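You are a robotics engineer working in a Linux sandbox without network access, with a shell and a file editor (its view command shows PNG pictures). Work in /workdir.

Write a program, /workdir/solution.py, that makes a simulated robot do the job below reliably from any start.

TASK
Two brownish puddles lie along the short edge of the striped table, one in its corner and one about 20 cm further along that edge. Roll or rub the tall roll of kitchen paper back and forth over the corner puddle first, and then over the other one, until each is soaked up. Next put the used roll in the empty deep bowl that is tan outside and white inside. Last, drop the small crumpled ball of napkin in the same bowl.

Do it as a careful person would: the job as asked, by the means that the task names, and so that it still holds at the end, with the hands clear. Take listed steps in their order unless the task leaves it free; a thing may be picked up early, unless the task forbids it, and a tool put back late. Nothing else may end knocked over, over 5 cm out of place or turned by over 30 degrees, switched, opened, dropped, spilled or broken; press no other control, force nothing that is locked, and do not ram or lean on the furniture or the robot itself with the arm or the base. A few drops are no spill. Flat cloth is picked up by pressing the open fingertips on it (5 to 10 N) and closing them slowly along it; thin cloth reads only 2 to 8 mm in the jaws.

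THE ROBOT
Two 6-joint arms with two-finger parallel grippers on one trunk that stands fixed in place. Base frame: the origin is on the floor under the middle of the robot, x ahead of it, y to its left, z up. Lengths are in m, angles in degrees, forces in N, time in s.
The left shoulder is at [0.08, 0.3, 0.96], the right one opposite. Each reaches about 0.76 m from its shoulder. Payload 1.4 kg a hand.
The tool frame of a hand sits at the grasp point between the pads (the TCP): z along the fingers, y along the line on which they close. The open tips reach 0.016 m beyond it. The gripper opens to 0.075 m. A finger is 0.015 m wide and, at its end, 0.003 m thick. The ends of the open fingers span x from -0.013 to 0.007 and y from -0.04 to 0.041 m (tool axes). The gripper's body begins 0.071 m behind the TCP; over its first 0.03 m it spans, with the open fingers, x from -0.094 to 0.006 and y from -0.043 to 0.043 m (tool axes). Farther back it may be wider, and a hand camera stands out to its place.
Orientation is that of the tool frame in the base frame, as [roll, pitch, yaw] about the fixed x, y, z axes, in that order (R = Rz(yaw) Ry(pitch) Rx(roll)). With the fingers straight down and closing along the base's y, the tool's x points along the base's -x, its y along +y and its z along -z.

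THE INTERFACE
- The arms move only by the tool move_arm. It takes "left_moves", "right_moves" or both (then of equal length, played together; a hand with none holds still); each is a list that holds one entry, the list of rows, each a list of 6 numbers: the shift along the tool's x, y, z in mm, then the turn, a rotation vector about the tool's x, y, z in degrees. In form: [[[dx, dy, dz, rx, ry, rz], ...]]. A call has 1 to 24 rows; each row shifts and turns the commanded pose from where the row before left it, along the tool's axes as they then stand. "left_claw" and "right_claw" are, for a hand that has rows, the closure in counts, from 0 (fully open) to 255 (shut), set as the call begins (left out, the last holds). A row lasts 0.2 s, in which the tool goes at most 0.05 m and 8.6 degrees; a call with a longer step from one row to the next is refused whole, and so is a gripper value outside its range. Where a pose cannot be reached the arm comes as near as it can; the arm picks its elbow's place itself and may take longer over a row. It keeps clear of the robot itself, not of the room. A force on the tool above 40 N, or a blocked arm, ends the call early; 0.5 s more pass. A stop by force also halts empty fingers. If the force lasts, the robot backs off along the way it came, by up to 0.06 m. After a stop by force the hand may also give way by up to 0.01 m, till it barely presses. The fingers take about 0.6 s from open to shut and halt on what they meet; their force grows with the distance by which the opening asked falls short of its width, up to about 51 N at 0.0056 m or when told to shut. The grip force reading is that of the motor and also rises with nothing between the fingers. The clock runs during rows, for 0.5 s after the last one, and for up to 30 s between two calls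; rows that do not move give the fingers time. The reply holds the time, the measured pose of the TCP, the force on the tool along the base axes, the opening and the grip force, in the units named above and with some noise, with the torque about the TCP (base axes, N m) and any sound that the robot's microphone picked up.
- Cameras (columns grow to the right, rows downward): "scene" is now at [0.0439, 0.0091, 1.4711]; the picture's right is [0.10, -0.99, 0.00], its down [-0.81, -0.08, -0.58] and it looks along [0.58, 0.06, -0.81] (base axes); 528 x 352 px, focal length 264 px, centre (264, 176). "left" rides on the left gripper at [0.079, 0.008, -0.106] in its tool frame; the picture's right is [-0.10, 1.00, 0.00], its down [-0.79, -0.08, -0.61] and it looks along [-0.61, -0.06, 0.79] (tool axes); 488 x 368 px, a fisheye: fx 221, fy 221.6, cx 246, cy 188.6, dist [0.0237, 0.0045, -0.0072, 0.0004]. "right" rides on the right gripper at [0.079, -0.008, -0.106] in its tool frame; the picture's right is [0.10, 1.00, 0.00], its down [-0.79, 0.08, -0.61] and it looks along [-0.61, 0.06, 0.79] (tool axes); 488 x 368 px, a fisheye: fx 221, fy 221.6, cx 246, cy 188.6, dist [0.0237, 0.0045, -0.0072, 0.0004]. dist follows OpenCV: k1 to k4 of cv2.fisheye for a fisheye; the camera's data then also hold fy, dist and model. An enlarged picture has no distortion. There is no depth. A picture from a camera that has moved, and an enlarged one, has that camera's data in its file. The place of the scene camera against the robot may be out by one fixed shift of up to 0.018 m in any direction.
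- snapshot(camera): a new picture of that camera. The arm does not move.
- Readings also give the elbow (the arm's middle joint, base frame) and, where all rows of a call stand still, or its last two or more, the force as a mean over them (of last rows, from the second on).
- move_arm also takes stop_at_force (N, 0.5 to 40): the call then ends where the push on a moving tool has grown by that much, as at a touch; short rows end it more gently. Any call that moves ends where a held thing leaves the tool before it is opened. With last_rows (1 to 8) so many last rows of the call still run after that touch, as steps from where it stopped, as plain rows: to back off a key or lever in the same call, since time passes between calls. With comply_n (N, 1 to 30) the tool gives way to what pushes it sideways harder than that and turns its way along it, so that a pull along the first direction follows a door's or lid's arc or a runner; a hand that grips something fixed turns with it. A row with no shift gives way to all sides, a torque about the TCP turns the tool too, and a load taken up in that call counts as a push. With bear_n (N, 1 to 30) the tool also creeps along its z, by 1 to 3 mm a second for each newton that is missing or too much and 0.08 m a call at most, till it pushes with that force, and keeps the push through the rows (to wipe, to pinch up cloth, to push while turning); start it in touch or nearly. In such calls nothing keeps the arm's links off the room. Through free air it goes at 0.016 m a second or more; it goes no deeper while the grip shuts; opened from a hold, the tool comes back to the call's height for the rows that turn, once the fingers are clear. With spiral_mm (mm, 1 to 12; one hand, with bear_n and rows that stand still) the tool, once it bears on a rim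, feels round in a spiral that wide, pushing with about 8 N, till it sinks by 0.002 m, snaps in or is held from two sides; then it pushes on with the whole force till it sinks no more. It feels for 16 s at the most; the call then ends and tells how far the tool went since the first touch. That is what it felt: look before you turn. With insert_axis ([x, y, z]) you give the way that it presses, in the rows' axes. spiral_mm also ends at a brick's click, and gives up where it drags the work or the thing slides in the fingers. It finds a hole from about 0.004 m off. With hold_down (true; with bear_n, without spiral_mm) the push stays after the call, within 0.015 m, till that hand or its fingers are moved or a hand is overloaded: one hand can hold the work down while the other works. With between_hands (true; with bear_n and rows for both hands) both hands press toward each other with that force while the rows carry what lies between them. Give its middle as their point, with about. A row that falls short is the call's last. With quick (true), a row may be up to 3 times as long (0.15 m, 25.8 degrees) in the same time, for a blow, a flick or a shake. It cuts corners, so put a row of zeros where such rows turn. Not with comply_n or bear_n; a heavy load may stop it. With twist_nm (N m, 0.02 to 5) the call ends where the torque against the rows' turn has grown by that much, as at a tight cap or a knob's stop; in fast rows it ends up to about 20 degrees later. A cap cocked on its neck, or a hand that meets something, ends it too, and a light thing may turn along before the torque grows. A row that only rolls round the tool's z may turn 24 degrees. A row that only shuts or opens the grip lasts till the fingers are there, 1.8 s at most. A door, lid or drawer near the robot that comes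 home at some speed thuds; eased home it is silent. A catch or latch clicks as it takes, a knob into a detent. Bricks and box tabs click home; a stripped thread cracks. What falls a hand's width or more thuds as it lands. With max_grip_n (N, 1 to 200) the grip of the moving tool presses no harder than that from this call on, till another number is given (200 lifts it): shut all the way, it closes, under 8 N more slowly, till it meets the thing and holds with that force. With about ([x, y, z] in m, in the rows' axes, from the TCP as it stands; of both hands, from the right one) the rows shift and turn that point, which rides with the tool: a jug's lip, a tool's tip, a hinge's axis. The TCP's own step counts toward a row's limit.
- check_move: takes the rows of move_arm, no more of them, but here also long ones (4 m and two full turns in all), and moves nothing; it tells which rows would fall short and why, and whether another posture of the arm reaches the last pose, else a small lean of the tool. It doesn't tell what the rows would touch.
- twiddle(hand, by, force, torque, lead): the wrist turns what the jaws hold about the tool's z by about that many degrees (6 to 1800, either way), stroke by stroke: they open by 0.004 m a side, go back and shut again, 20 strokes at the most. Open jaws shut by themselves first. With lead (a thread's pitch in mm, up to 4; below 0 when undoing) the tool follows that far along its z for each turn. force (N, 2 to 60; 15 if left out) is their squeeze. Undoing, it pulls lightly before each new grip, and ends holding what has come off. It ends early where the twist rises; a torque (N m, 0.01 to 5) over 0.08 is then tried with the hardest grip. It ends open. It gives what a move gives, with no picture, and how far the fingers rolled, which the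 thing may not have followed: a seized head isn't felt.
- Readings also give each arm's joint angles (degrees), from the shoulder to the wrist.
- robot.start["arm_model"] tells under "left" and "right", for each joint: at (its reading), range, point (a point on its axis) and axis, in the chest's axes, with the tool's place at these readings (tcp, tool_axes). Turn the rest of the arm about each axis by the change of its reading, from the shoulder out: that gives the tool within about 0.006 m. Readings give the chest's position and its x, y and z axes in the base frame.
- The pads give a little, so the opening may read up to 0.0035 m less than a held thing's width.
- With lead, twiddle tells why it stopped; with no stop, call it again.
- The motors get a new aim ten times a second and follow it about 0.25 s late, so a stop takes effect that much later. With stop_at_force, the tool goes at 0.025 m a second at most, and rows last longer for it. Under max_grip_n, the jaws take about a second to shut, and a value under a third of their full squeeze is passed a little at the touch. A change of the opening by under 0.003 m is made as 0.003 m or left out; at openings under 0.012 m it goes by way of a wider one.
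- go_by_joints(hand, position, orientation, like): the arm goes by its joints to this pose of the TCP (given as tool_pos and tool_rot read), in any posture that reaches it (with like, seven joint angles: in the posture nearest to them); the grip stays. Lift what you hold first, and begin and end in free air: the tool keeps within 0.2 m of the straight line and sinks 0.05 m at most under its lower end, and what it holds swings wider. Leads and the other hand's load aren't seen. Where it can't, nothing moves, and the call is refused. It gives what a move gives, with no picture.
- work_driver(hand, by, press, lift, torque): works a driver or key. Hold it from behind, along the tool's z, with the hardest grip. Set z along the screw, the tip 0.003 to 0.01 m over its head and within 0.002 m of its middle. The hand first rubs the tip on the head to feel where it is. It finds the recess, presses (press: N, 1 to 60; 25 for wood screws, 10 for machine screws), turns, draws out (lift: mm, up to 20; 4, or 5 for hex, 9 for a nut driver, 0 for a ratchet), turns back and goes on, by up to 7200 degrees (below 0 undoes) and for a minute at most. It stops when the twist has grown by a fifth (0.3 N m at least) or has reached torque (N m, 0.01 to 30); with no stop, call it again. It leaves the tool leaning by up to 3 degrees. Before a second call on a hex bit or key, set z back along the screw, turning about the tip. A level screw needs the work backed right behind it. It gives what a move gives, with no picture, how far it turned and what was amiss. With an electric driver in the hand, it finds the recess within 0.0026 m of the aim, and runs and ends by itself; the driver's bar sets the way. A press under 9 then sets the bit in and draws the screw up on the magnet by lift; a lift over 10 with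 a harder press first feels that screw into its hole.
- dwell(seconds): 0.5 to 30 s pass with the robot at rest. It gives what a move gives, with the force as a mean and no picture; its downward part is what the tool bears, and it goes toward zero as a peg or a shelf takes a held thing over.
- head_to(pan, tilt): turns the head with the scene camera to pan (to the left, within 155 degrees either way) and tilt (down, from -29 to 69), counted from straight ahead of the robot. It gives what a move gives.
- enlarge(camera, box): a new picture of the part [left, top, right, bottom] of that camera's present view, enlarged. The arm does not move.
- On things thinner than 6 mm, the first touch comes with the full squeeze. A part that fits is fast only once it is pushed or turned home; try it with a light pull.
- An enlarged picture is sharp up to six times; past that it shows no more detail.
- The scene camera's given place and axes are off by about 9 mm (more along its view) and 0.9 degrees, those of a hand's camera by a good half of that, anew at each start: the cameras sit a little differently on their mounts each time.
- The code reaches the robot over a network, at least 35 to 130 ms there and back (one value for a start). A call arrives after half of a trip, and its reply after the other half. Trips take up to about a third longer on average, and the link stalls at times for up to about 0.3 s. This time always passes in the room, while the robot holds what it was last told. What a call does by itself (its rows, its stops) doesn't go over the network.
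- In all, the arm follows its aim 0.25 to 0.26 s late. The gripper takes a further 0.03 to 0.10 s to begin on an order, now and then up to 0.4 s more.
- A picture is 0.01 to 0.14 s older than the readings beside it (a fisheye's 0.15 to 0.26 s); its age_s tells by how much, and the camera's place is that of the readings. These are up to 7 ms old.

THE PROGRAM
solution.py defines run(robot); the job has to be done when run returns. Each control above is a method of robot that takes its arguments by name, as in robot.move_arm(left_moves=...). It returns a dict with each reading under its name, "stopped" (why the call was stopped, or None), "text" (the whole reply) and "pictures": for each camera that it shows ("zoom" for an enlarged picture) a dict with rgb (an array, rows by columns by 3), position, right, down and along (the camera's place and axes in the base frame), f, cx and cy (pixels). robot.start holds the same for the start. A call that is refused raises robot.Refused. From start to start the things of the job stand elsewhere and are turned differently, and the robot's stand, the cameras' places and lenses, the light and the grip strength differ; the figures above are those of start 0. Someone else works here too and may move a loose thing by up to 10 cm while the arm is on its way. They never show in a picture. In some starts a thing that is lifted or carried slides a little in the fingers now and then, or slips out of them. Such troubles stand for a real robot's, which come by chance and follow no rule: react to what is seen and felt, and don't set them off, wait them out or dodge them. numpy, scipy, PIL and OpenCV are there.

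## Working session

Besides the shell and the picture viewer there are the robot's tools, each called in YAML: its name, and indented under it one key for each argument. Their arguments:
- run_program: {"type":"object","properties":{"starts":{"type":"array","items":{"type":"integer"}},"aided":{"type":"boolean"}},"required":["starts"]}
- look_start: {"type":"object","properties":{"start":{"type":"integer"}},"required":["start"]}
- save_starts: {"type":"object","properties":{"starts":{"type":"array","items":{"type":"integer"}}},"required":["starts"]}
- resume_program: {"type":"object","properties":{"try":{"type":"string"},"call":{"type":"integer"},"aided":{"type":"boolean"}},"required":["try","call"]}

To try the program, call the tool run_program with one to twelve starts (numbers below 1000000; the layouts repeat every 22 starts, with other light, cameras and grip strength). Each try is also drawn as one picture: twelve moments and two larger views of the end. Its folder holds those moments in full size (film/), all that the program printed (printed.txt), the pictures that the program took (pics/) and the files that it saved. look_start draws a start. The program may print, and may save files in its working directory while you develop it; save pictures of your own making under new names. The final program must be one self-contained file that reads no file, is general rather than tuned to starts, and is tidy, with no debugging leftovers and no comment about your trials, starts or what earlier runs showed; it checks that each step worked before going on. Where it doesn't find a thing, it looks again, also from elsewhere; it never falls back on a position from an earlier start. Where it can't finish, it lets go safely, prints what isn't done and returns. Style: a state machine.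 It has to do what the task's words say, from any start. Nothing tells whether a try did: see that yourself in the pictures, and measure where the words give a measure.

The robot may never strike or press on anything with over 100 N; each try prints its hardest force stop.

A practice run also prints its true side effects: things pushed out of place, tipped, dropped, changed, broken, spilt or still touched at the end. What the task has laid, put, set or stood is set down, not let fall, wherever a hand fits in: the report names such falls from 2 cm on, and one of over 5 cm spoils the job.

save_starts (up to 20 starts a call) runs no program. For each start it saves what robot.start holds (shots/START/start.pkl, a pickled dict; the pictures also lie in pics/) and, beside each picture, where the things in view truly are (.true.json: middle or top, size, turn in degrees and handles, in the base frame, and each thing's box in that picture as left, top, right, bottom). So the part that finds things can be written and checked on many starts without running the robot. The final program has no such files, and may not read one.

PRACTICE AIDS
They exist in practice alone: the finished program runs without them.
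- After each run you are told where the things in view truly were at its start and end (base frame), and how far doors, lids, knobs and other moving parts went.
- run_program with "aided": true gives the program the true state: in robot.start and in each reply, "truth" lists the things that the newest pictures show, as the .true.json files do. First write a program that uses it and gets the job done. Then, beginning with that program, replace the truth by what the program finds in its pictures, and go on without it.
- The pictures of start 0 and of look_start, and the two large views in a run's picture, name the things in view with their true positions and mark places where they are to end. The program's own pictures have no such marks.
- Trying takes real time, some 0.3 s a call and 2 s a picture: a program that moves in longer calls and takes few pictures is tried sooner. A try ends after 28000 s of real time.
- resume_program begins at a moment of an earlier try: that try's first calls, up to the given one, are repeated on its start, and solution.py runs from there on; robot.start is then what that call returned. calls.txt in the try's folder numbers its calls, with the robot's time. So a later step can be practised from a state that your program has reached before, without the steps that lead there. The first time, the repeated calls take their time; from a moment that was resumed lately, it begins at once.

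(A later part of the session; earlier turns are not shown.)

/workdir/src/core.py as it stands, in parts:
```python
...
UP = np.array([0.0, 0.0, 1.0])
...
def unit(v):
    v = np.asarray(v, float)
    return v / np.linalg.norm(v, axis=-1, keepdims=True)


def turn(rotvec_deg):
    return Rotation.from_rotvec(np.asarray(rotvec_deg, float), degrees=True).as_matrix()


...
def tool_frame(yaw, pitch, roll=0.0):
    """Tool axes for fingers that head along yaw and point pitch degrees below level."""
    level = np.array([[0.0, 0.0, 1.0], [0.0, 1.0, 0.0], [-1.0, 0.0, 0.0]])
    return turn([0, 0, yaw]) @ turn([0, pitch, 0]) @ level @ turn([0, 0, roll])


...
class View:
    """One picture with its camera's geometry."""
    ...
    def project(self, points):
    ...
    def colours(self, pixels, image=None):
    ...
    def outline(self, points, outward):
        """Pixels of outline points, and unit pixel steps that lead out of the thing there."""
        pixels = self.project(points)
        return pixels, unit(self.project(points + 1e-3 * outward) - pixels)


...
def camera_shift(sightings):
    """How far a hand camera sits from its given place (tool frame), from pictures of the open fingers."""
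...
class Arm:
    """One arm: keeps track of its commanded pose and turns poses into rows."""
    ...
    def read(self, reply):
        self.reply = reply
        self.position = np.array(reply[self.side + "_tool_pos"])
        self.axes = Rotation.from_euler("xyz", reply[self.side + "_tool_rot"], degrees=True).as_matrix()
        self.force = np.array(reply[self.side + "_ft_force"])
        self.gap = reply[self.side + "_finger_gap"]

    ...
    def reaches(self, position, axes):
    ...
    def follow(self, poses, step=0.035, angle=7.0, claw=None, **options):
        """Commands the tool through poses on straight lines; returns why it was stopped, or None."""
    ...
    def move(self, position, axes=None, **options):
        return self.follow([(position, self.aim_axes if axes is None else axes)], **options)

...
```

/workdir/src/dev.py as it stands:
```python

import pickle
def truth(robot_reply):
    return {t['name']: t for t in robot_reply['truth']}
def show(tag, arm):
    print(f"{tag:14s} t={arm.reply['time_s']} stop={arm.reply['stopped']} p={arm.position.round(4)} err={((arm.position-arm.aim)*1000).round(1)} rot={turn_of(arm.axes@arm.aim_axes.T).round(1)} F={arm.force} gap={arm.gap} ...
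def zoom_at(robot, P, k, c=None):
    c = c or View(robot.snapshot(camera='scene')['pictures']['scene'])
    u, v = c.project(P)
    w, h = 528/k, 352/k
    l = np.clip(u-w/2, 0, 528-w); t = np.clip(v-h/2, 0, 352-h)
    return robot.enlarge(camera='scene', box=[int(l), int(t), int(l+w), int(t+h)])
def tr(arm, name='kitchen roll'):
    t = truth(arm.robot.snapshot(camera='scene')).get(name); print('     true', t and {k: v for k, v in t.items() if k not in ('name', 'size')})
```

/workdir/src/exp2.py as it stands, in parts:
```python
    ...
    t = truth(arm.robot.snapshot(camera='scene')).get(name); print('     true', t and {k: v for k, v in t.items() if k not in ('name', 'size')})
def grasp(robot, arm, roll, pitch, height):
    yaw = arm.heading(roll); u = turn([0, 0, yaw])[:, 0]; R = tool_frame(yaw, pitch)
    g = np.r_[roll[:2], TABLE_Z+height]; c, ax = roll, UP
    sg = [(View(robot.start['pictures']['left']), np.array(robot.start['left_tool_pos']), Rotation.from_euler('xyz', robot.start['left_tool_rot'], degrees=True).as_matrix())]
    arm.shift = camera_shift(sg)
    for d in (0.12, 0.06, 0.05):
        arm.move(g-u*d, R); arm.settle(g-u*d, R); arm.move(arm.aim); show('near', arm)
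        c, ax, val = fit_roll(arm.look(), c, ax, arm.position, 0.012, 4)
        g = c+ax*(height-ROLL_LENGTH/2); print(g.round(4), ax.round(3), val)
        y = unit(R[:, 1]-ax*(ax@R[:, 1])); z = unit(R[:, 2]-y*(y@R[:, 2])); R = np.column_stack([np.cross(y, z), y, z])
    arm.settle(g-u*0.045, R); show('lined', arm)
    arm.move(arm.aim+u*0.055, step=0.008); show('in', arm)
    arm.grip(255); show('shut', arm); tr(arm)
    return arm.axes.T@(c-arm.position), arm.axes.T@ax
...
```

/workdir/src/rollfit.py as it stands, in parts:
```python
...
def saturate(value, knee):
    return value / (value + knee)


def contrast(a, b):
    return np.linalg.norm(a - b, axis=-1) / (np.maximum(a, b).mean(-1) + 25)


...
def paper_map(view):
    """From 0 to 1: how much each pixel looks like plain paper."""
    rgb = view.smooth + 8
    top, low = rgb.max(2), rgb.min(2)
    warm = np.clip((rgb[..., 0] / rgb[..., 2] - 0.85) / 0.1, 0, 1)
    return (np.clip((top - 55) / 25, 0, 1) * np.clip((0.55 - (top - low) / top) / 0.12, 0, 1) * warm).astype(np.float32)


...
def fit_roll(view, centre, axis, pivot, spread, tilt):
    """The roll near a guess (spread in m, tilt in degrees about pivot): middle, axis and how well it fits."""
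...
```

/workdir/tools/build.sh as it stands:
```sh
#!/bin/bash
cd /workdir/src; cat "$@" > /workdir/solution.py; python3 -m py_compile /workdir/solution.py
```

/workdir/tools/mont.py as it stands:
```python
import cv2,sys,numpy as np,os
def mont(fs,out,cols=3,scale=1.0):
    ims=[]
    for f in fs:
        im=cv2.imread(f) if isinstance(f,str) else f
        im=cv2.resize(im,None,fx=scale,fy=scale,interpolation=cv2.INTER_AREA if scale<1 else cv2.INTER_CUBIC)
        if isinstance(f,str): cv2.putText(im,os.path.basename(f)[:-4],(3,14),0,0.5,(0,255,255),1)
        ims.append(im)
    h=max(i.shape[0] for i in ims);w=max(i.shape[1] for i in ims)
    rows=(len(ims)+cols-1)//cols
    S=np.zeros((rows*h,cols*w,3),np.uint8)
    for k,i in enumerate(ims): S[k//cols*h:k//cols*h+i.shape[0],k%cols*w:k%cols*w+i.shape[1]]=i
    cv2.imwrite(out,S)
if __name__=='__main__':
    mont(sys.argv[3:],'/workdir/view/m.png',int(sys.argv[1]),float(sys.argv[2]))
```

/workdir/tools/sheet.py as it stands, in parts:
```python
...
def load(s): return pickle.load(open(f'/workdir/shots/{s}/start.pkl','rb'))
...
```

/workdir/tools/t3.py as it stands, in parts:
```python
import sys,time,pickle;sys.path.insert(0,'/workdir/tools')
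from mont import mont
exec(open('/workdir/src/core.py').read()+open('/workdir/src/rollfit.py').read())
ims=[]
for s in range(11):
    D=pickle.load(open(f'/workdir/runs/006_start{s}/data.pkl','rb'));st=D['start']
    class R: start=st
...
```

resume_program:
  try: "007_start0"
  call: 32
  aided: true

```text
start 0: the program ran to its end; ended at 42 s after 25 calls; force stops 0; side effects: kitchen roll is still touched; picture: runs/008_start0/film.png
truly, at the start (base frame, m): kitchen roll middle [0.679, 0.254, 0.949], turned 12.0 degrees; enamel bowl middle [0.54, -0.13, 0.915], turned -90.0 degrees; crumpled napkin middle [0.723, 0.008, 0.87], turned -10.0 degrees; dough crate middle [0.625, -0.395, 0.896], turned -86.0 degrees; dough crate lid middle [0.625, -0.395, 0.945], turned -86.0 degrees; striped cloth middle [0.628, -0.39, 0.946], its own corners [[0.397, -0.237, 0.933], [0.433, -0.57, 0.925], [0.843, -0.539, 0.928], [0.814, -0.223, 0.908]], 92% lying open
truly, at the end (base frame, m): kitchen roll middle [0.453, 0.191, 0.908], turned 53.0 degrees; enamel bowl middle [0.54, -0.13, 0.915], turned -90.0 degrees; crumpled napkin middle [0.723, 0.008, 0.87], turned -10.0 degrees; dough crate middle [0.625, -0.395, 0.896], turned -86.0 degrees; dough crate lid middle [0.625, -0.395, 0.945], turned -86.0 degrees; striped cloth middle [0.628, -0.39, 0.946], its own corners [[0.397, -0.237, 0.933], [0.433, -0.57, 0.925], [0.843, -0.539, 0.928], [0.814, -0.223, 0.908]], 92% lying open
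truly, parts that move: red storage box latch turns from 0 (shut) to 80 (open) degrees: -0 at the start, -0 to -0 on the way, -0 at the end; red storage box lid turns from 0 (shut) to 110 (open) degrees: -0 at the start, -0 to -0 on the way, -0 at the end
pan, tilt', 'truth', 'pictures', 'arm_model']
start          t=29.0 stop=None p=[0.4718 0.2512 0.9104] err=[0. 0. 0.] rot=[0. 0. 0.] F=[-0.3  0.1  0.3] gap=0.0505 gf=49.3 
over           t=32.3 stop=None p=[0.4703 0.1706 0.9245] err=[ 0.3  0.6 -5.5] rot=[-0.6  0.8  0.4] F=[ 6.  -1.6  0.8] gap=0.0505 gf=49.0 
down           t=33.1 stop=None p=[0.4694 0.1705 0.9055] err=[-0.6  0.5 -4.5] rot=[-0.5  0.9  0.3] F=[-0.4  0.1 -0.3] gap=0.0505 gf=48.8 
down           t=33.9 stop=None p=[0.4696 0.1701 0.9035] err=[-0.4  0.1 -1.5] rot=[-0.6  0.7  0.3] F=[ 5.6 -2.4  2.9] gap=0.0505 gf=49.0 
down           t=34.6 stop=None p=[0.4702 0.1692 0.8999] err=[ 0.2 -0.8 -0.1] rot=[-0.5  0.5  0.1] F=[ 3.5 -1.5  2.6] gap=0.0505 gf=48.9 
down           t=35.3 stop=None p=[0.4707 0.1685 0.8965] err=[ 0.7 -1.5  1.5] rot=[-0.6  0.1 -0. ] F=[ 4.3 -1.7  4.3] gap=0.0505 gf=48.3 
down           t=36.1 stop=None p=[0.4708 0.1683 0.8957] err=[ 0.8 -1.7  5.7] rot=[-0.6 -0.  -0. ] F=[ 3.3 -1.2  5.2] gap=0.0505 gf=49.3 
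down           t=36.8 stop=None p=[0.4715 0.1675 0.8932] err=[ 1.5 -2.5  8.2] rot=[-0.7 -0.4  0. ] F=[ 5.7 -3.   6.5] gap=0.0505 gf=49.3 
down           t=37.6 stop=None p=[0.4724 0.1658 0.8888] err=[ 2.4 -4.2  8.8] rot=[-1.  -0.8 -0.2] F=[ 4.7 -3.   6.3] gap=0.0505 gf=48.7 
down           t=38.3 stop=None p=[0.4735 0.1641 0.8834] err=[ 3.5 -5.9  8.4] rot=[-1.4 -1.2 -0.2] F=[ 1.9 -1.1  4.8] gap=0.0505 gf=47.7 
down           t=39.0 stop=None p=[0.4743 0.1631 0.8795] err=[ 4.3 -6.9  9.5] rot=[-1.7 -1.6 -0.3] F=[-1.2 -1.2  4.6] gap=0.0505 gf=48.1 
down           t=39.8 stop=None p=[0.4747 0.1625 0.8774] err=[ 4.7 -7.5 12.4] rot=[-1.8 -1.7 -0.2] F=[ 3.2 -1.9  8. ] gap=0.0505 gf=47.3 
     true {'centre': [0.454, 0.191, 0.908], 'yaw': 54.0, 'tilt': 106, 'foot_top_z': [0.837, 0.98]}
down           t=40.7 stop=None p=[0.4745 0.1625 0.8771] err=[ 4.5 -7.5 22.1] rot=[-1.9 -1.9 -0.2] F=[ 6.2 -3.3 11.7] gap=0.0505 gf=47.7 
     true {'centre': [0.454, 0.191, 0.908], 'yaw': 53.0, 'tilt': 106, 'foot_top_z': [0.837, 0.98]}
down           t=41.5 stop=None p=[0.4744 0.1626 0.8767] err=[ 4.4 -7.4 31.7] rot=[-1.9 -2.3 -0.2] F=[ 3.2 -1.7 14.5] gap=0.0505 gf=47.4 
     true {'centre': [0.453, 0.191, 0.908], 'yaw': 53.0, 'tilt': 106, 'foot_top_z': [0.837, 0.98]}
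down           t=42.3 stop=None p=[0.4742 0.1625 0.8764] err=[ 4.2 -7.5 41.4] rot=[-2.2 -2.7 -0.3] F=[ 2.1 -1.9 17.9] gap=0.0505 gf=48.0 
     true {'centre': [0.453, 0.191, 0.908], 'yaw': 53.0, 'tilt': 106, 'foot_top_z': [0.837, 0.98]}
```

```bash
cd /workdir; python3 tools/mont.py 3 1 runs/008_start0/pics/*zoom.png $(ls runs/008_start0/pics/*left.png | tail -2)
```

```text
(no output)
```

View /workdir/view/m.png

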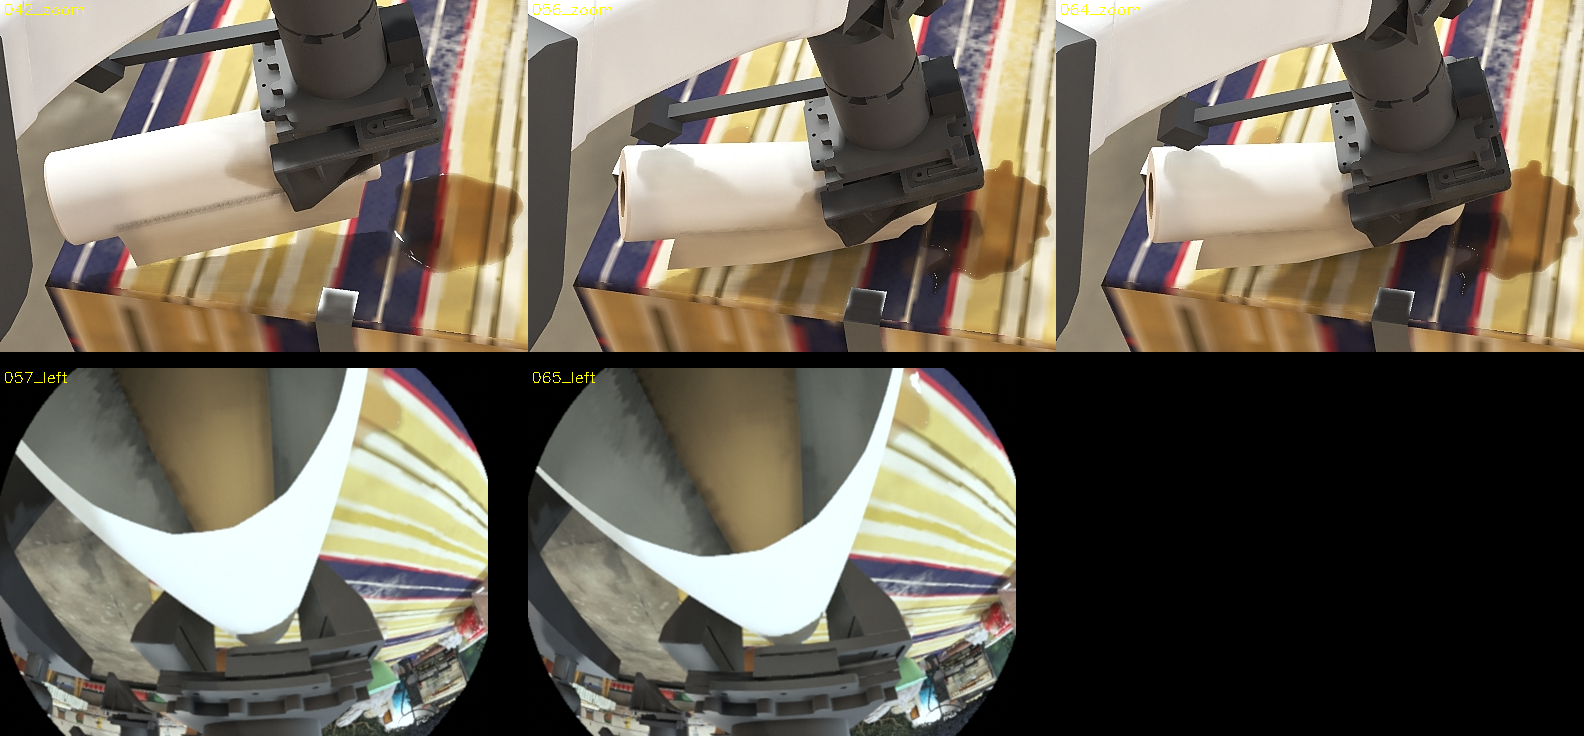

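```bash
cat > /workdir/tools/t4.py <<'E'
import sys,time,pickle;sys.path.insert(0,'/workdir/tools')
from mont import mont
exec(open('/workdir/src/core.py').read()+open('/workdir/src/rollfit.py').read())
data=[]
for s in range(11):
    D=pickle.load(open(f'/workdir/runs/006_start{s}/data.pkl','rb'));st=D['start']
    class R: start=st
    a=Arm(R,'left');T=D['truth']['kitchen roll'];c0=np.array(T['centre'])
    sh=camera_shift([(View(st['pictures']['left']),a.position,a.axes)])
    v=View(D['roll']);c,ax,val=fit_roll(v,c0,UP,c0,0.012,0.7)
    print(s,'scene',((c-c0)*1000).round(1),np.degrees(ax[:2]).round(1),round(val,2));data.append((v,c,ax,T['yaw']))
    p,q,A,_=D['hand'][0];v=View(p);v.origin=v.origin+A@sh
    c,ax,val=fit_roll(v,c0,UP,q,0.012,4);data.append((v,c,ax,T['yaw']))
pickle.dump([(vars(v),c,ax,y) for v,c,ax,y in data],open('/workdir/view/flap.pkl','wb'))
def corners(m,c,ax,yaw):
    e1=turn([0,0,yaw])[:,0];e1=unit(e1-ax*(ax@e1));e2=np.cross(ax,e1)
    f=lambda r,a,z:c+r*(np.cos(a)*e1+np.sin(a)*e2)+z*ax
    return np.array([f(m[0],m[1],m[4]),f(m[2],m[3],m[4]),f(m[2],m[3],m[5]),f(m[0],m[1],m[5])])
def sc(m):
    tot=0
    for v,c,ax,yaw in data:
        C=corners(m,c,ax,yaw);P=[];O=[]
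        for i,n in ((0,5),(1,16),(2,5)):
            t=(np.arange(n)+.5)[:,None]/n;p=C[i]+(C[i+1]-C[i])*t;P.append(p);O.append(unit(np.cross(C[i+1]-C[i],p-v.origin)))
        px,o=v.outline(np.vstack(P),np.vstack(O))
        tot+=saturate(contrast(v.colours(px+1.5*o),v.colours(px-1.5*o)),0.25)@v.colours(px,cv2.dilate(v.paper,np.ones((3,3))))/26
    return tot/len(data)
for v,_,_,_ in data: v.paper=paper_map(v)
res=sorted([(sc([.034,a-.7,r,a,-.075,.08]),a,r) for a in np.radians(np.arange(-180,180,5)) for r in (.05,.055,.06,.065)],reverse=True)[:5]
print([(round(s,3),np.degrees(a).round(),r) for s,a,r in res])
_,a,r=res[0];m=np.array([.034,a-.7,r,a,-.075,.08]);sg=np.array([0,.3,.003,.05,.006,.006]);rng=np.random.default_rng(0);b=sc(m)
for i in range(1200):
    n=m+sg*rng.normal(size=6)*(rng.random(6)<.4)*(1 if i<700 else .3);x=sc(n)
    if x>b:m,b=n,x
print(b,m,np.degrees(m[[1,3]]))
ims=[]
for v,c,ax,yaw in data:
    im=v.rgb[:,:,::-1].astype(np.uint8).copy()
    for u in v.project(corners(m,c,ax,yaw)): cv2.circle(im,(int(u[0]*16),int(u[1]*16)),28,(0,255,0),-1,cv2.LINE_AA,4)
    u=v.project(c).astype(int);im=np.pad(im,((200,200),(200,200),(0,0)))[u[1]+70:u[1]+330,u[0]+110:u[0]+290].copy();cv2.putText(im,str(yaw),(2,14),0,.5,(0,255,255));ims.append(im)
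mont(ims,'/workdir/view/m.png',8,1.1)
E
python3 /workdir/tools/t4.py
```

```text
0 scene [ 16.2  21.6 -13.7] [-0.  -1.5] 0.23
1 scene [ -5.6   5.1 -12.3] [0.2 0.2] 0.19
2 scene [23.3  5.9  0.8] [-0.3 -0. ] 0.34
3 scene [  7.  -10.6  -0.2] [ 0.4 -0.2] 0.2
4 scene [ 9.1 -1.   0.5] [-0.1  0.6] 0.24
5 scene [-3.  11.  10.7] [-0.2  0.1] 0.32
6 scene [10.2 16.9 -7.5] [ 0.3 -0.5] 0.16
7 scene [ 13.5  -8.5 -13.6] [ 0.4 -0.5] 0.32
8 scene [ 12.6 -19.6 -23.9] [-0.1  0.4] 0.3
9 scene [ 10.5 -12.6 -18. ] [ 0.2 -0.4] 0.08
10 scene [-1.8 -5.  -5.3] [-0.2  0.3] 0.34
[(np.float32(0.327), np.float64(-45.0), 0.065), (np.float32(0.29), np.float64(-40.0), 0.065), (np.float32(0.281), np.float64(-50.0), 0.065), (np.float32(0.28), np.float64(130.0), 0.055), (np.float32(0.278), np.float64(155.0), 0.055)]
0.4131567 [ 0.034      -1.25980511  0.06622808 -0.82059063 -0.07115732  0.08249806] [-72.18151579 -47.01637975]
```

View /workdir/view/m.png

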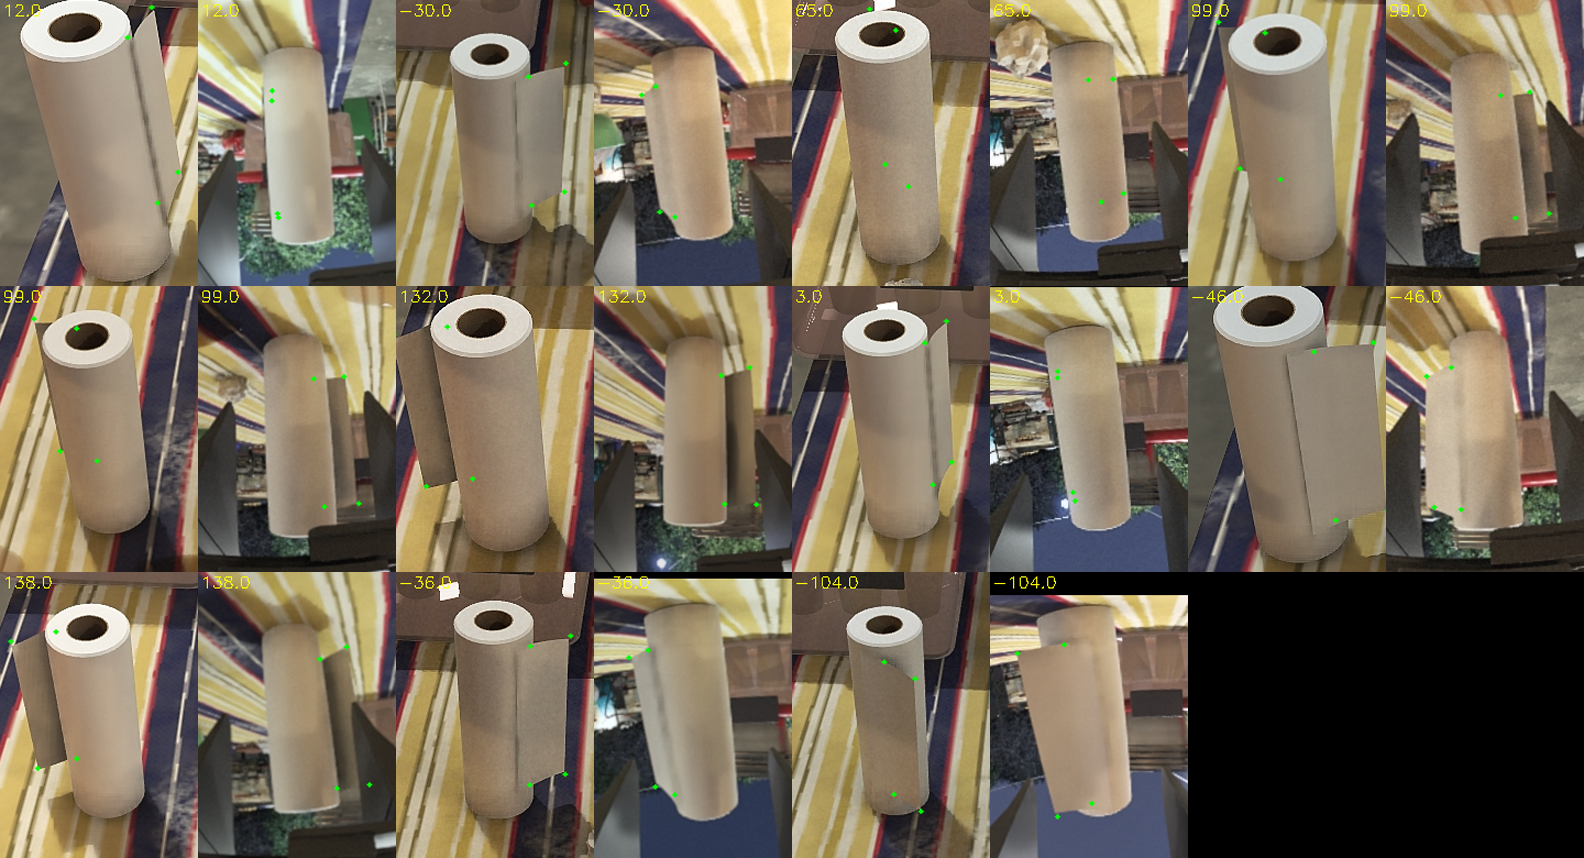

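```bash
cd /workdir/src; python3 - <<'E'
s=open('dev.py').read()
s=s.replace("print('     true', t and {k: v for k, v in t.items() if k not in ('name', 'size')})","print('     true', t and {k: v for k, v in t.items() if k not in ('name', 'size')}); return t")
open('dev.py','w').write(s)
E
cat > exp3.py <<'E'
def run(robot):
    arm = Arm(robot, 'left')
    cam = View(robot.snapshot(camera='scene')['pictures']['scene'])
    R = tool_frame(-5, 0)
    def pic():
        p = arm.aim.copy()
        arm.move(p+[0, 0, 0.05]); arm.move([0.46, 0.40, p[2]+0.06]); zoom_at(robot, np.array([0.47, 0.2, 0.85]), 5, cam)
        arm.move(p+[0, 0, 0.05]); return p
    arm.move([0.5, 0.245, 1.03], R); pic(); arm.move([0.5, 0.245, 1.0], R); tr(arm)
    for z in np.arange(0.985, 0.93, -0.005):
        arm.move([0.5, 0.245, z])
        if arm.position[2]-z > 0.007: break
    show('down', arm); tr(arm)
    robot.dwell(seconds=3)
    p = pic(); arm.move(p, step=0.01)
    for k in range(4):
        x = p[0]+[0, 0.025, -0.025, 0][k]
        arm.follow([([x, y, z], R) for y in (0.30, 0.19, 0.30, 0.19, 0.245)], step=0.015); show('rub', arm); tr(arm)
        arm.move(pic(), step=0.01)
E
/workdir/tools/build.sh core.py rollfit.py dev.py exp3.py
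```

```text
(no output)
```

resume_program:
  try: "007_start0"
  call: 28
  aided: true

```text
start 0: the program ran to its end; ended at 99 s after 52 calls; force stops 0; side effects: kitchen roll is still touched; picture: runs/009_start0/film.png
truly, at the start (base frame, m): kitchen roll middle [0.679, 0.254, 0.949], turned 12.0 degrees; enamel bowl middle [0.54, -0.13, 0.915], turned -90.0 degrees; crumpled napkin middle [0.723, 0.008, 0.87], turned -10.0 degrees; dough crate middle [0.625, -0.395, 0.896], turned -86.0 degrees; dough crate lid middle [0.625, -0.395, 0.945], turned -86.0 degrees; striped cloth middle [0.628, -0.39, 0.946], its own corners [[0.397, -0.237, 0.933], [0.433, -0.57, 0.925], [0.843, -0.539, 0.928], [0.814, -0.223, 0.908]], 92% lying open
truly, at the end (base frame, m): kitchen roll middle [0.473, 0.245, 0.95], turned 14.0 degrees; enamel bowl middle [0.54, -0.13, 0.915], turned -90.0 degrees; crumpled napkin middle [0.723, 0.008, 0.87], turned -10.0 degrees; dough crate middle [0.625, -0.395, 0.896], turned -86.0 degrees; dough crate lid middle [0.625, -0.395, 0.945], turned -86.0 degrees; striped cloth middle [0.628, -0.39, 0.946], its own corners [[0.397, -0.237, 0.933], [0.433, -0.57, 0.925], [0.843, -0.539, 0.928], [0.814, -0.223, 0.908]], 92% lying open
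truly, parts that move: red storage box latch turns from 0 (shut) to 80 (open) degrees: -0 at the start, -0 to -0 on the way, -0 at the end; red storage box lid turns from 0 (shut) to 110 (open) degrees: -0 at the start, -0 to -0 on the way, -0 at the end
     true {'centre': [0.473, 0.242, 0.974], 'yaw': 14.0, 'tilt': 3, 'foot_top_z': [0.873, 1.075]}
down           t=35.3 stop=None p=[0.5034 0.2423 0.976 ] err=[ 3.4 -2.7 11. ] rot=[-0.8 -1.7 -0.3] F=[-0.8  0.1  4. ] gap=0.0505 gf=48.7 
     true {'centre': [0.477, 0.242, 0.951], 'yaw': 14.0, 'tilt': 4, 'foot_top_z': [0.849, 1.053]}
rub            t=52.1 stop=None p=[0.5056 0.2382 0.9758] err=[ 5.6 -6.8 10.8] rot=[-0.9 -2.4 -0.7] F=[ 2.  -2.   0.3] gap=0.0505 gf=48.7 
     true {'centre': [0.478, 0.238, 0.951], 'yaw': 13.0, 'tilt': 4, 'foot_top_z': [0.849, 1.053]}
rub            t=65.7 stop=None p=[0.5302 0.2396 0.9753] err=[ 5.2 -5.4 10.3] rot=[-0.8 -2.2 -0.5] F=[ 2.3 -2.4 -2.6] gap=0.0505 gf=49.5 
     true {'centre': [0.502, 0.239, 0.951], 'yaw': 13.0, 'tilt': 3, 'foot_top_z': [0.849, 1.052]}
rub            t=79.2 stop=None p=[0.4794 0.2404 0.9755] err=[ 4.4 -4.6 10.5] rot=[-0.8 -2.4 -0.5] F=[ 3.6 -2.2 -1.4] gap=0.0505 gf=48.7 
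     true {'centre': [0.451, 0.24, 0.951], 'yaw': 13.0, 'tilt': 3, 'foot_top_z': [0.849, 1.052]}
rub            t=92.8 stop=None p=[0.5046 0.2391 0.9749] err=[ 4.6 -5.9  9.9] rot=[-0.6 -1.9 -0.6] F=[ 2.8 -1.6 -0.9] gap=0.0505 gf=49.1 
     true {'centre': [0.476, 0.239, 0.95], 'yaw': 13.0, 'tilt': 3, 'foot_top_z': [0.85, 1.051]}
```

```bash
cd /workdir; python3 tools/mont.py 3 1 runs/009_start0/pics/*zoom.png
```

```text
(no output)
```

View /workdir/view/m.png

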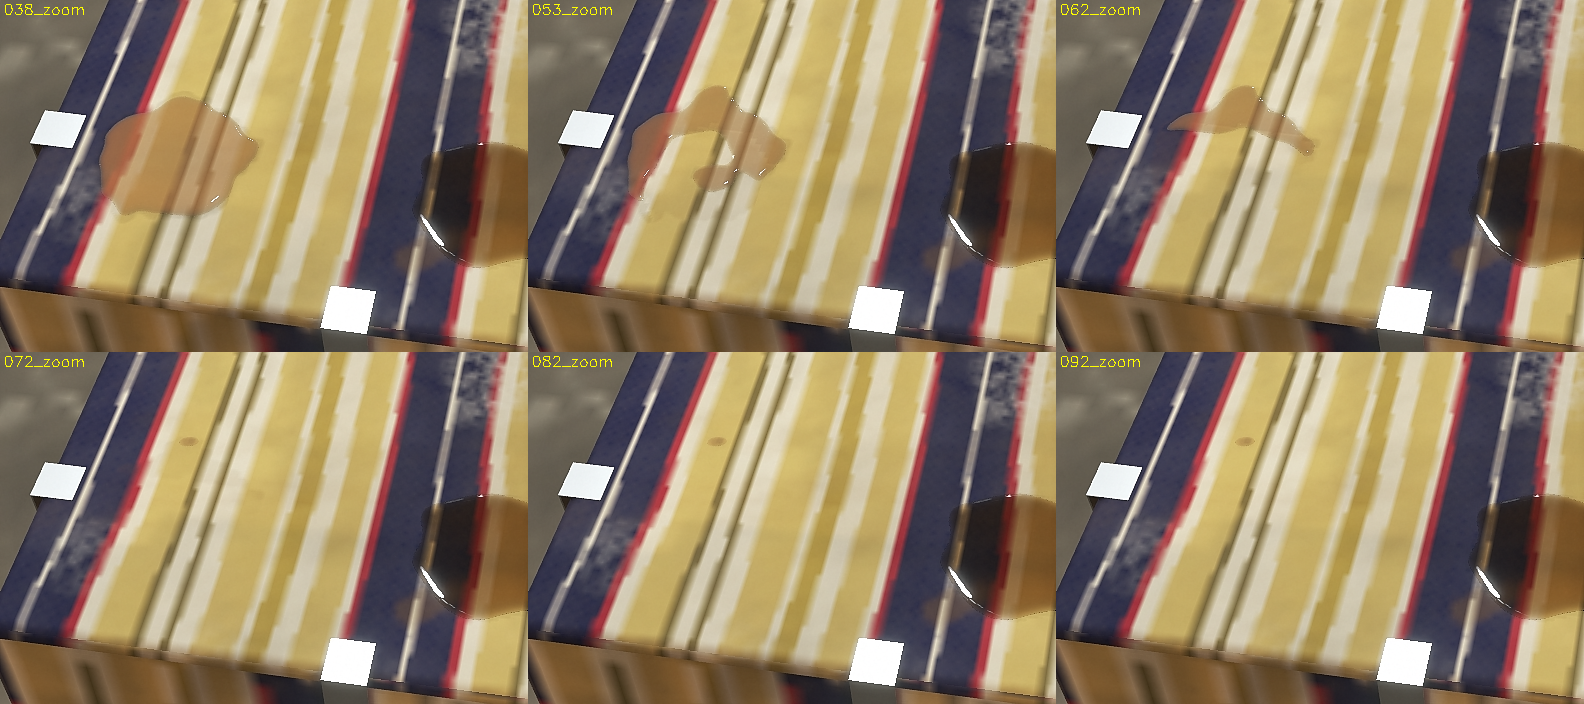

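```bash
cd /workdir/src; python3 - <<'E'
s=open('exp2.py').read()
g=s[s.index('def grasp'):s.index('def run')].replace("show('near', arm)","pass").replace("; print(g.round(4), ax.round(3), val)","").replace("; show('lined', arm)","").replace("; show('in', arm)","").replace("; tr(arm)","")
open('exp4.py','w').write(g+'''def run(robot):
    T = truth(robot.start); arm = Arm(robot, 'left')
    roll = np.array(T['kitchen roll']['centre'])
    arm.move([0.36, 0.3, 1.05], tool_frame(0, 55))
    robot.head_to(pan=8, tilt=48)
    c, ax = grasp(robot, arm, roll, 12, 0.15)
    robot.snapshot(camera='scene')
    log = []
    def rec():
        t = truth(arm.reply).get('kitchen roll'); log.append((np.array(arm.reply['left_joint angles']), arm.position, arm.axes, arm.aim, t, arm.force))
    rec()
    for k in range(3): arm.move(arm.aim+[0, 0, 0.02]); rec(); arm.move(arm.aim); rec()
    rng = np.random.default_rng(1); n = 0
    while n < 30:
        r, h = rng.uniform(0.3, 0.76), rng.uniform(-40, 15)
        p = np.array([0.06+r*np.cos(np.radians(h)), 0.3+r*np.sin(np.radians(h)), rng.uniform(1.06, 1.14)])
        if p[1] < 0.05: p[2] = max(p[2], 1.17)
        R = tool_frame(h+rng.uniform(-25, 25)*(n % 2), rng.uniform(-5, 60), rng.uniform(-30, 30)*(n % 2))
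        if not (arm.reaches(p, R) and arm.reaches(p+[0.02, 0, 0.01], R)): continue
        if min(p[1], arm.aim[1]) < 0.05 and arm.aim[2] < 1.15: arm.move([0.48, 0.2, 1.17], tool_frame(-15, 20))
        if arm.aim[1] < 0.05 and p[2] < 1.15: arm.move([0.48, 0.2, 1.17], tool_frame(-15, 20))
        arm.move(p, R); arm.move(p, R); rec(); n += 1
    pickle.dump((dict(robot.start), c, ax, log), open('data.pkl', 'wb'))
''')
E
/workdir/tools/build.sh core.py rollfit.py dev.py exp4.py
```

```text
(no output)
```

run_program:
  starts: [0,2,6,17,24]
  aided: true

```text
start 0: the program ran to its end; ended at 112 s after 90 calls; force stops 0; side effects: kitchen roll is still touched; picture: runs/010_start0/film.png
truly, at the start (base frame, m): kitchen roll middle [0.679, 0.254, 0.949], turned 12.0 degrees; enamel bowl middle [0.54, -0.13, 0.915], turned -90.0 degrees; crumpled napkin middle [0.723, 0.008, 0.87], turned -10.0 degrees; dough crate middle [0.625, -0.395, 0.896], turned -86.0 degrees; dough crate lid middle [0.625, -0.395, 0.945], turned -86.0 degrees; striped cloth middle [0.628, -0.39, 0.946], its own corners [[0.397, -0.237, 0.933], [0.433, -0.57, 0.925], [0.843, -0.539, 0.928], [0.814, -0.223, 0.908]], 92% lying open
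truly, at the end (base frame, m): kitchen roll middle [0.367, 0.161, 1.055], turned 20.0 degrees; enamel bowl middle [0.54, -0.13, 0.915], turned -90.0 degrees; crumpled napkin middle [0.723, 0.008, 0.87], turned -10.0 degrees; dough crate middle [0.625, -0.395, 0.896], turned -86.0 degrees; dough crate lid middle [0.625, -0.395, 0.945], turned -86.0 degrees; striped cloth middle [0.628, -0.39, 0.946], its own corners [[0.397, -0.237, 0.933], [0.433, -0.57, 0.925], [0.843, -0.539, 0.928], [0.814, -0.223, 0.908]], 92% lying open
truly, parts that move: red storage box latch turns from 0 (shut) to 80 (open) degrees: -0 at the start, -0 to -0 on the way, -0 at the end; red storage box lid turns from 0 (shut) to 110 (open) degrees: -0 at the start, -0 to -0 on the way, -0 at the end
shut           t=20.7 stop=None p=[0.706  0.2502 0.9779] err=[-1.4  0.8  5.4] rot=[ 0.  -0.7 -0.1] F=[-5.3  1.4  0.4] gap=0.051 gf=49.4

start 2: the program ran to its end; ended at 113 s after 89 calls; force stops 4, the hardest at 40 N; side effects: kitchen roll is still touched; picture: runs/010_start2/film.png
truly, at the start (base frame, m): kitchen roll middle [0.733, 0.137, 0.949], turned 65.0 degrees; enamel bowl middle [0.54, -0.18, 0.915], turned -90.0 degrees; crumpled napkin middle [0.639, 0.122, 0.87], turned -43.0 degrees; dough crate middle [0.625, -0.445, 0.896], turned -86.0 degrees; dough crate lid middle [0.625, -0.445, 0.945], turned -86.0 degrees; striped cloth middle [0.628, -0.44, 0.946], its own corners [[0.397, -0.287, 0.933], [0.433, -0.62, 0.925], [0.843, -0.589, 0.928], [0.814, -0.273, 0.908]], 92% lying open
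truly, at the end (base frame, m): kitchen roll middle [0.359, 0.173, 1.033], turned 74.0 degrees; enamel bowl middle [0.54, -0.18, 0.915], turned -90.0 degrees; crumpled napkin middle [0.639, 0.122, 0.87], turned -43.0 degrees; dough crate middle [0.625, -0.445, 0.896], turned -86.0 degrees; dough crate lid middle [0.625, -0.445, 0.945], turned -86.0 degrees; striped cloth middle [0.628, -0.44, 0.946], its own corners [[0.397, -0.287, 0.933], [0.433, -0.62, 0.925], [0.843, -0.589, 0.928], [0.814, -0.273, 0.908]], 92% lying open
truly, parts that move: red storage box latch turns from 0 (shut) to 80 (open) degrees: -0 at the start, -0 to -0 on the way, -0 at the end; red storage box lid turns from 0 (shut) to 110 (open) degrees: -0 at the start, -0 to -0 on the way, -0 at the end
['left hand out of reach, approached as far as the arm can: row 7 (row 7: the arm is stretched; short by 0.003 m and 0.0 degrees)'] None
[] stopped in row 4 (left hand): the force on the tool passed its limit at 40 N (the readings are from after the stop); the commanded pose is now the measured one
shut           t=20.5 stop=stopped in row 4 (left hand): the force on the tool passed its limit at 40 N (the readings are from after the stop); the commanded pose is now the measured one p=[0.7667 0.1167 1.0648] err=[0. 0. 0.] rot=[0. 0. 0.] F=[-28.6   8.   -0.9] gap=0.0493 gf=46.8 
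['left hand out of reach, approached as far as the arm can: row 1 (row 1: the arm is stretched; short by 0.016 m and 0.0 degrees)'] stopped in row 1 (left hand): the force on the tool passed its limit at 40 N (the readings are from after the stop); the commanded pose is now the measured one
['left hand out of reach, approached as far as the arm can: row 1 (row 1: the arm is stretched; short by 0.009 m and 0.0 degrees)'] stopped in row 1 (left hand): the force on the tool passed its limit at 40 N (the readings are from after the stop); the commanded pose is now the measured one
[] stopped in row 1 (left hand): the force on the tool passed its limit at 40 N (the readings are from after the stop); the commanded pose is now the measured one

start 6: the program ran to its end; ended at 118 s after 92 calls; force stops 0; side effects: kitchen roll is still touched; picture: runs/010_start6/film.png
truly, at the start (base frame, m): kitchen roll middle [0.751, 0.14, 0.949], turned 3.0 degrees; enamel bowl middle [0.54, -0.18, 0.915], turned -90.0 degrees; crumpled napkin middle [0.629, 0.028, 0.87], turned -52.0 degrees; dough crate middle [0.625, -0.445, 0.896], turned -86.0 degrees; dough crate lid middle [0.625, -0.445, 0.945], turned -86.0 degrees; striped cloth middle [0.628, -0.44, 0.946], its own corners [[0.397, -0.287, 0.933], [0.433, -0.62, 0.925], [0.843, -0.589, 0.928], [0.814, -0.273, 0.908]], 92% lying open
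truly, at the end (base frame, m): kitchen roll middle [0.35, 0.141, 1.004], turned 24.0 degrees; enamel bowl middle [0.54, -0.18, 0.915], turned -90.0 degrees; crumpled napkin middle [0.629, 0.028, 0.87], turned -52.0 degrees; dough crate middle [0.625, -0.445, 0.896], turned -86.0 degrees; dough crate lid middle [0.625, -0.445, 0.945], turned -86.0 degrees; striped cloth middle [0.628, -0.44, 0.946], its own corners [[0.397, -0.287, 0.933], [0.433, -0.62, 0.925], [0.843, -0.589, 0.928], [0.814, -0.273, 0.907]], 92% lying open
truly, parts that move: red storage box latch turns from 0 (shut) to 80 (open) degrees: -0 at the start, -0 to -0 on the way, -0 at the end; red storage box lid turns from 0 (shut) to 110 (open) degrees: -0 at the start, -0 to -0 on the way, -0 at the end
['left hand out of reach, approached as far as the arm can: row 5 (row 5: the arm is stretched; short by 0.004 m and 0.0 degrees)'] None
shut           t=23.6 stop=None p=[0.7846 0.1266 1.0576] err=[ 3.3 -1.1 61.6] rot=[-2.2 -7.9 -0.1] F=[-1.9  0.1  5. ] gap=0.0473 gf=51.9 
['left hand out of reach, approached as far as the arm can: row 1 (row 1: the arm is stretched; short by 0.016 m and 0.0 degrees)'] None
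['left hand out of reach, approached as far as the arm can: row 1 (row 1: the arm is stretched; short by 0.017 m and 0.0 degrees)'] None
['left hand out of reach, approached as far as the arm can: row 1 (row 1: the arm is stretched; short by 0.014 m and 0.0 degrees)'] None

start 17: the program ran to its end; ended at 122 s after 94 calls; force stops 2, the hardest at 40 N; side effects: kitchen roll is still touched; picture: runs/010_start17/film.png
truly, at the start (base frame, m): kitchen roll middle [0.709, -0.011, 0.949], turned 28.0 degrees; enamel bowl middle [0.54, -0.23, 0.915], turned -90.0 degrees; crumpled napkin middle [0.692, -0.106, 0.87], turned -149.0 degrees; dough crate middle [0.625, -0.495, 0.896], turned -86.0 degrees; dough crate lid middle [0.625, -0.495, 0.945], turned -86.0 degrees; striped cloth middle [0.628, -0.49, 0.946], its own corners [[0.397, -0.337, 0.933], [0.433, -0.67, 0.925], [0.843, -0.639, 0.928], [0.814, -0.323, 0.907]], 92% lying open
truly, at the end (base frame, m): kitchen roll middle [0.412, 0.167, 0.98], turned 34.0 degrees; enamel bowl middle [0.54, -0.23, 0.915], turned -90.0 degrees; crumpled napkin middle [0.692, -0.106, 0.87], turned -149.0 degrees; dough crate middle [0.625, -0.495, 0.896], turned -86.0 degrees; dough crate lid middle [0.625, -0.495, 0.945], turned -86.0 degrees; striped cloth middle [0.628, -0.49, 0.946], its own corners [[0.397, -0.337, 0.933], [0.433, -0.67, 0.925], [0.843, -0.639, 0.928], [0.814, -0.323, 0.907]], 92% lying open
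truly, parts that move: red storage box latch turns from 0 (shut) to 80 (open) degrees: -0 at the start, -0 to -0 on the way, -0 at the end; red storage box lid turns from 0 (shut) to 110 (open) degrees: -0 at the start, -0 to -0 on the way, -0 at the end
shut           t=25.1 stop=None p=[ 0.6977 -0.0233  1.0527] err=[-1.6  1.8  4.6] rot=[-0.2 -0.1  0.2] F=[-9.1  5.7  0.3] gap=0.0516 gf=50.6 
['left hand out of reach, approached as far as the arm can: row 1 (row 1: the arm is stretched; short by 0.006 m and 0.0 degrees)'] stopped in row 1 (left hand): the force on the tool passed its limit at 40 N (the readings are from after the stop); the commanded pose is now the measured one
['left hand out of reach, approached as far as the arm can: row 1 (row 1: the arm is stretched; short by 0.009 m and 0.0 degrees)'] stopped in row 1 (left hand): the force on the tool passed its limit at 40 N (the readings are from after the stop); the commanded pose is now the measured one

start 24: the program ran to its end; ended at 125 s after 93 calls; force stops 2, the hardest at 40 N; side effects: kitchen roll is still touched; picture: runs/010_start24/film.png
truly, at the start (base frame, m): kitchen roll middle [0.733, 0.137, 0.949], turned 65.0 degrees; enamel bowl middle [0.54, -0.18, 0.915], turned -90.0 degrees; crumpled napkin middle [0.639, 0.122, 0.87], turned -43.0 degrees; dough crate middle [0.625, -0.445, 0.896], turned -86.0 degrees; dough crate lid middle [0.625, -0.445, 0.945], turned -86.0 degrees; striped cloth middle [0.628, -0.44, 0.946], its own corners [[0.397, -0.287, 0.933], [0.433, -0.62, 0.925], [0.843, -0.589, 0.928], [0.814, -0.273, 0.908]], 92% lying open
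truly, at the end (base frame, m): kitchen roll middle [0.34, 0.161, 1.004], turned 74.0 degrees; enamel bowl middle [0.54, -0.18, 0.915], turned -90.0 degrees; crumpled napkin middle [0.658, 0.094, 0.87], turned -89.0 degrees; dough crate middle [0.625, -0.445, 0.896], turned -86.0 degrees; dough crate lid middle [0.625, -0.445, 0.945], turned -86.0 degrees; striped cloth middle [0.628, -0.44, 0.946], its own corners [[0.397, -0.287, 0.933], [0.433, -0.62, 0.925], [0.843, -0.589, 0.928], [0.814, -0.273, 0.908]], 92% lying open
truly, parts that move: red storage box latch turns from 0 (shut) to 80 (open) degrees: -0 at the start, -0 to -0 on the way, -0 at the end; red storage box lid turns from 0 (shut) to 110 (open) degrees: -0 at the start, -0 to -0 on the way, -0 at the end
shut           t=25.3 stop=None p=[0.7557 0.1244 1.0469] err=[ 0.8 -0.2  7.2] rot=[-0.1 -0.8  0.1] F=[-9.3  1.8  0.5] gap=0.0482 gf=47.3 
[] stopped in row 1 (left hand): the force on the tool passed its limit at 40 N (the readings are from after the stop); the commanded pose is now the measured one
['left hand out of reach, approached as far as the arm can: row 1 (row 1: the arm is stretched; short by 0.006 m and 0.0 degrees)'] stopped in row 1 (left hand): the force on the tool passed its limit at 40 N (the readings are from after the stop); the commanded pose is now the measured one
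```

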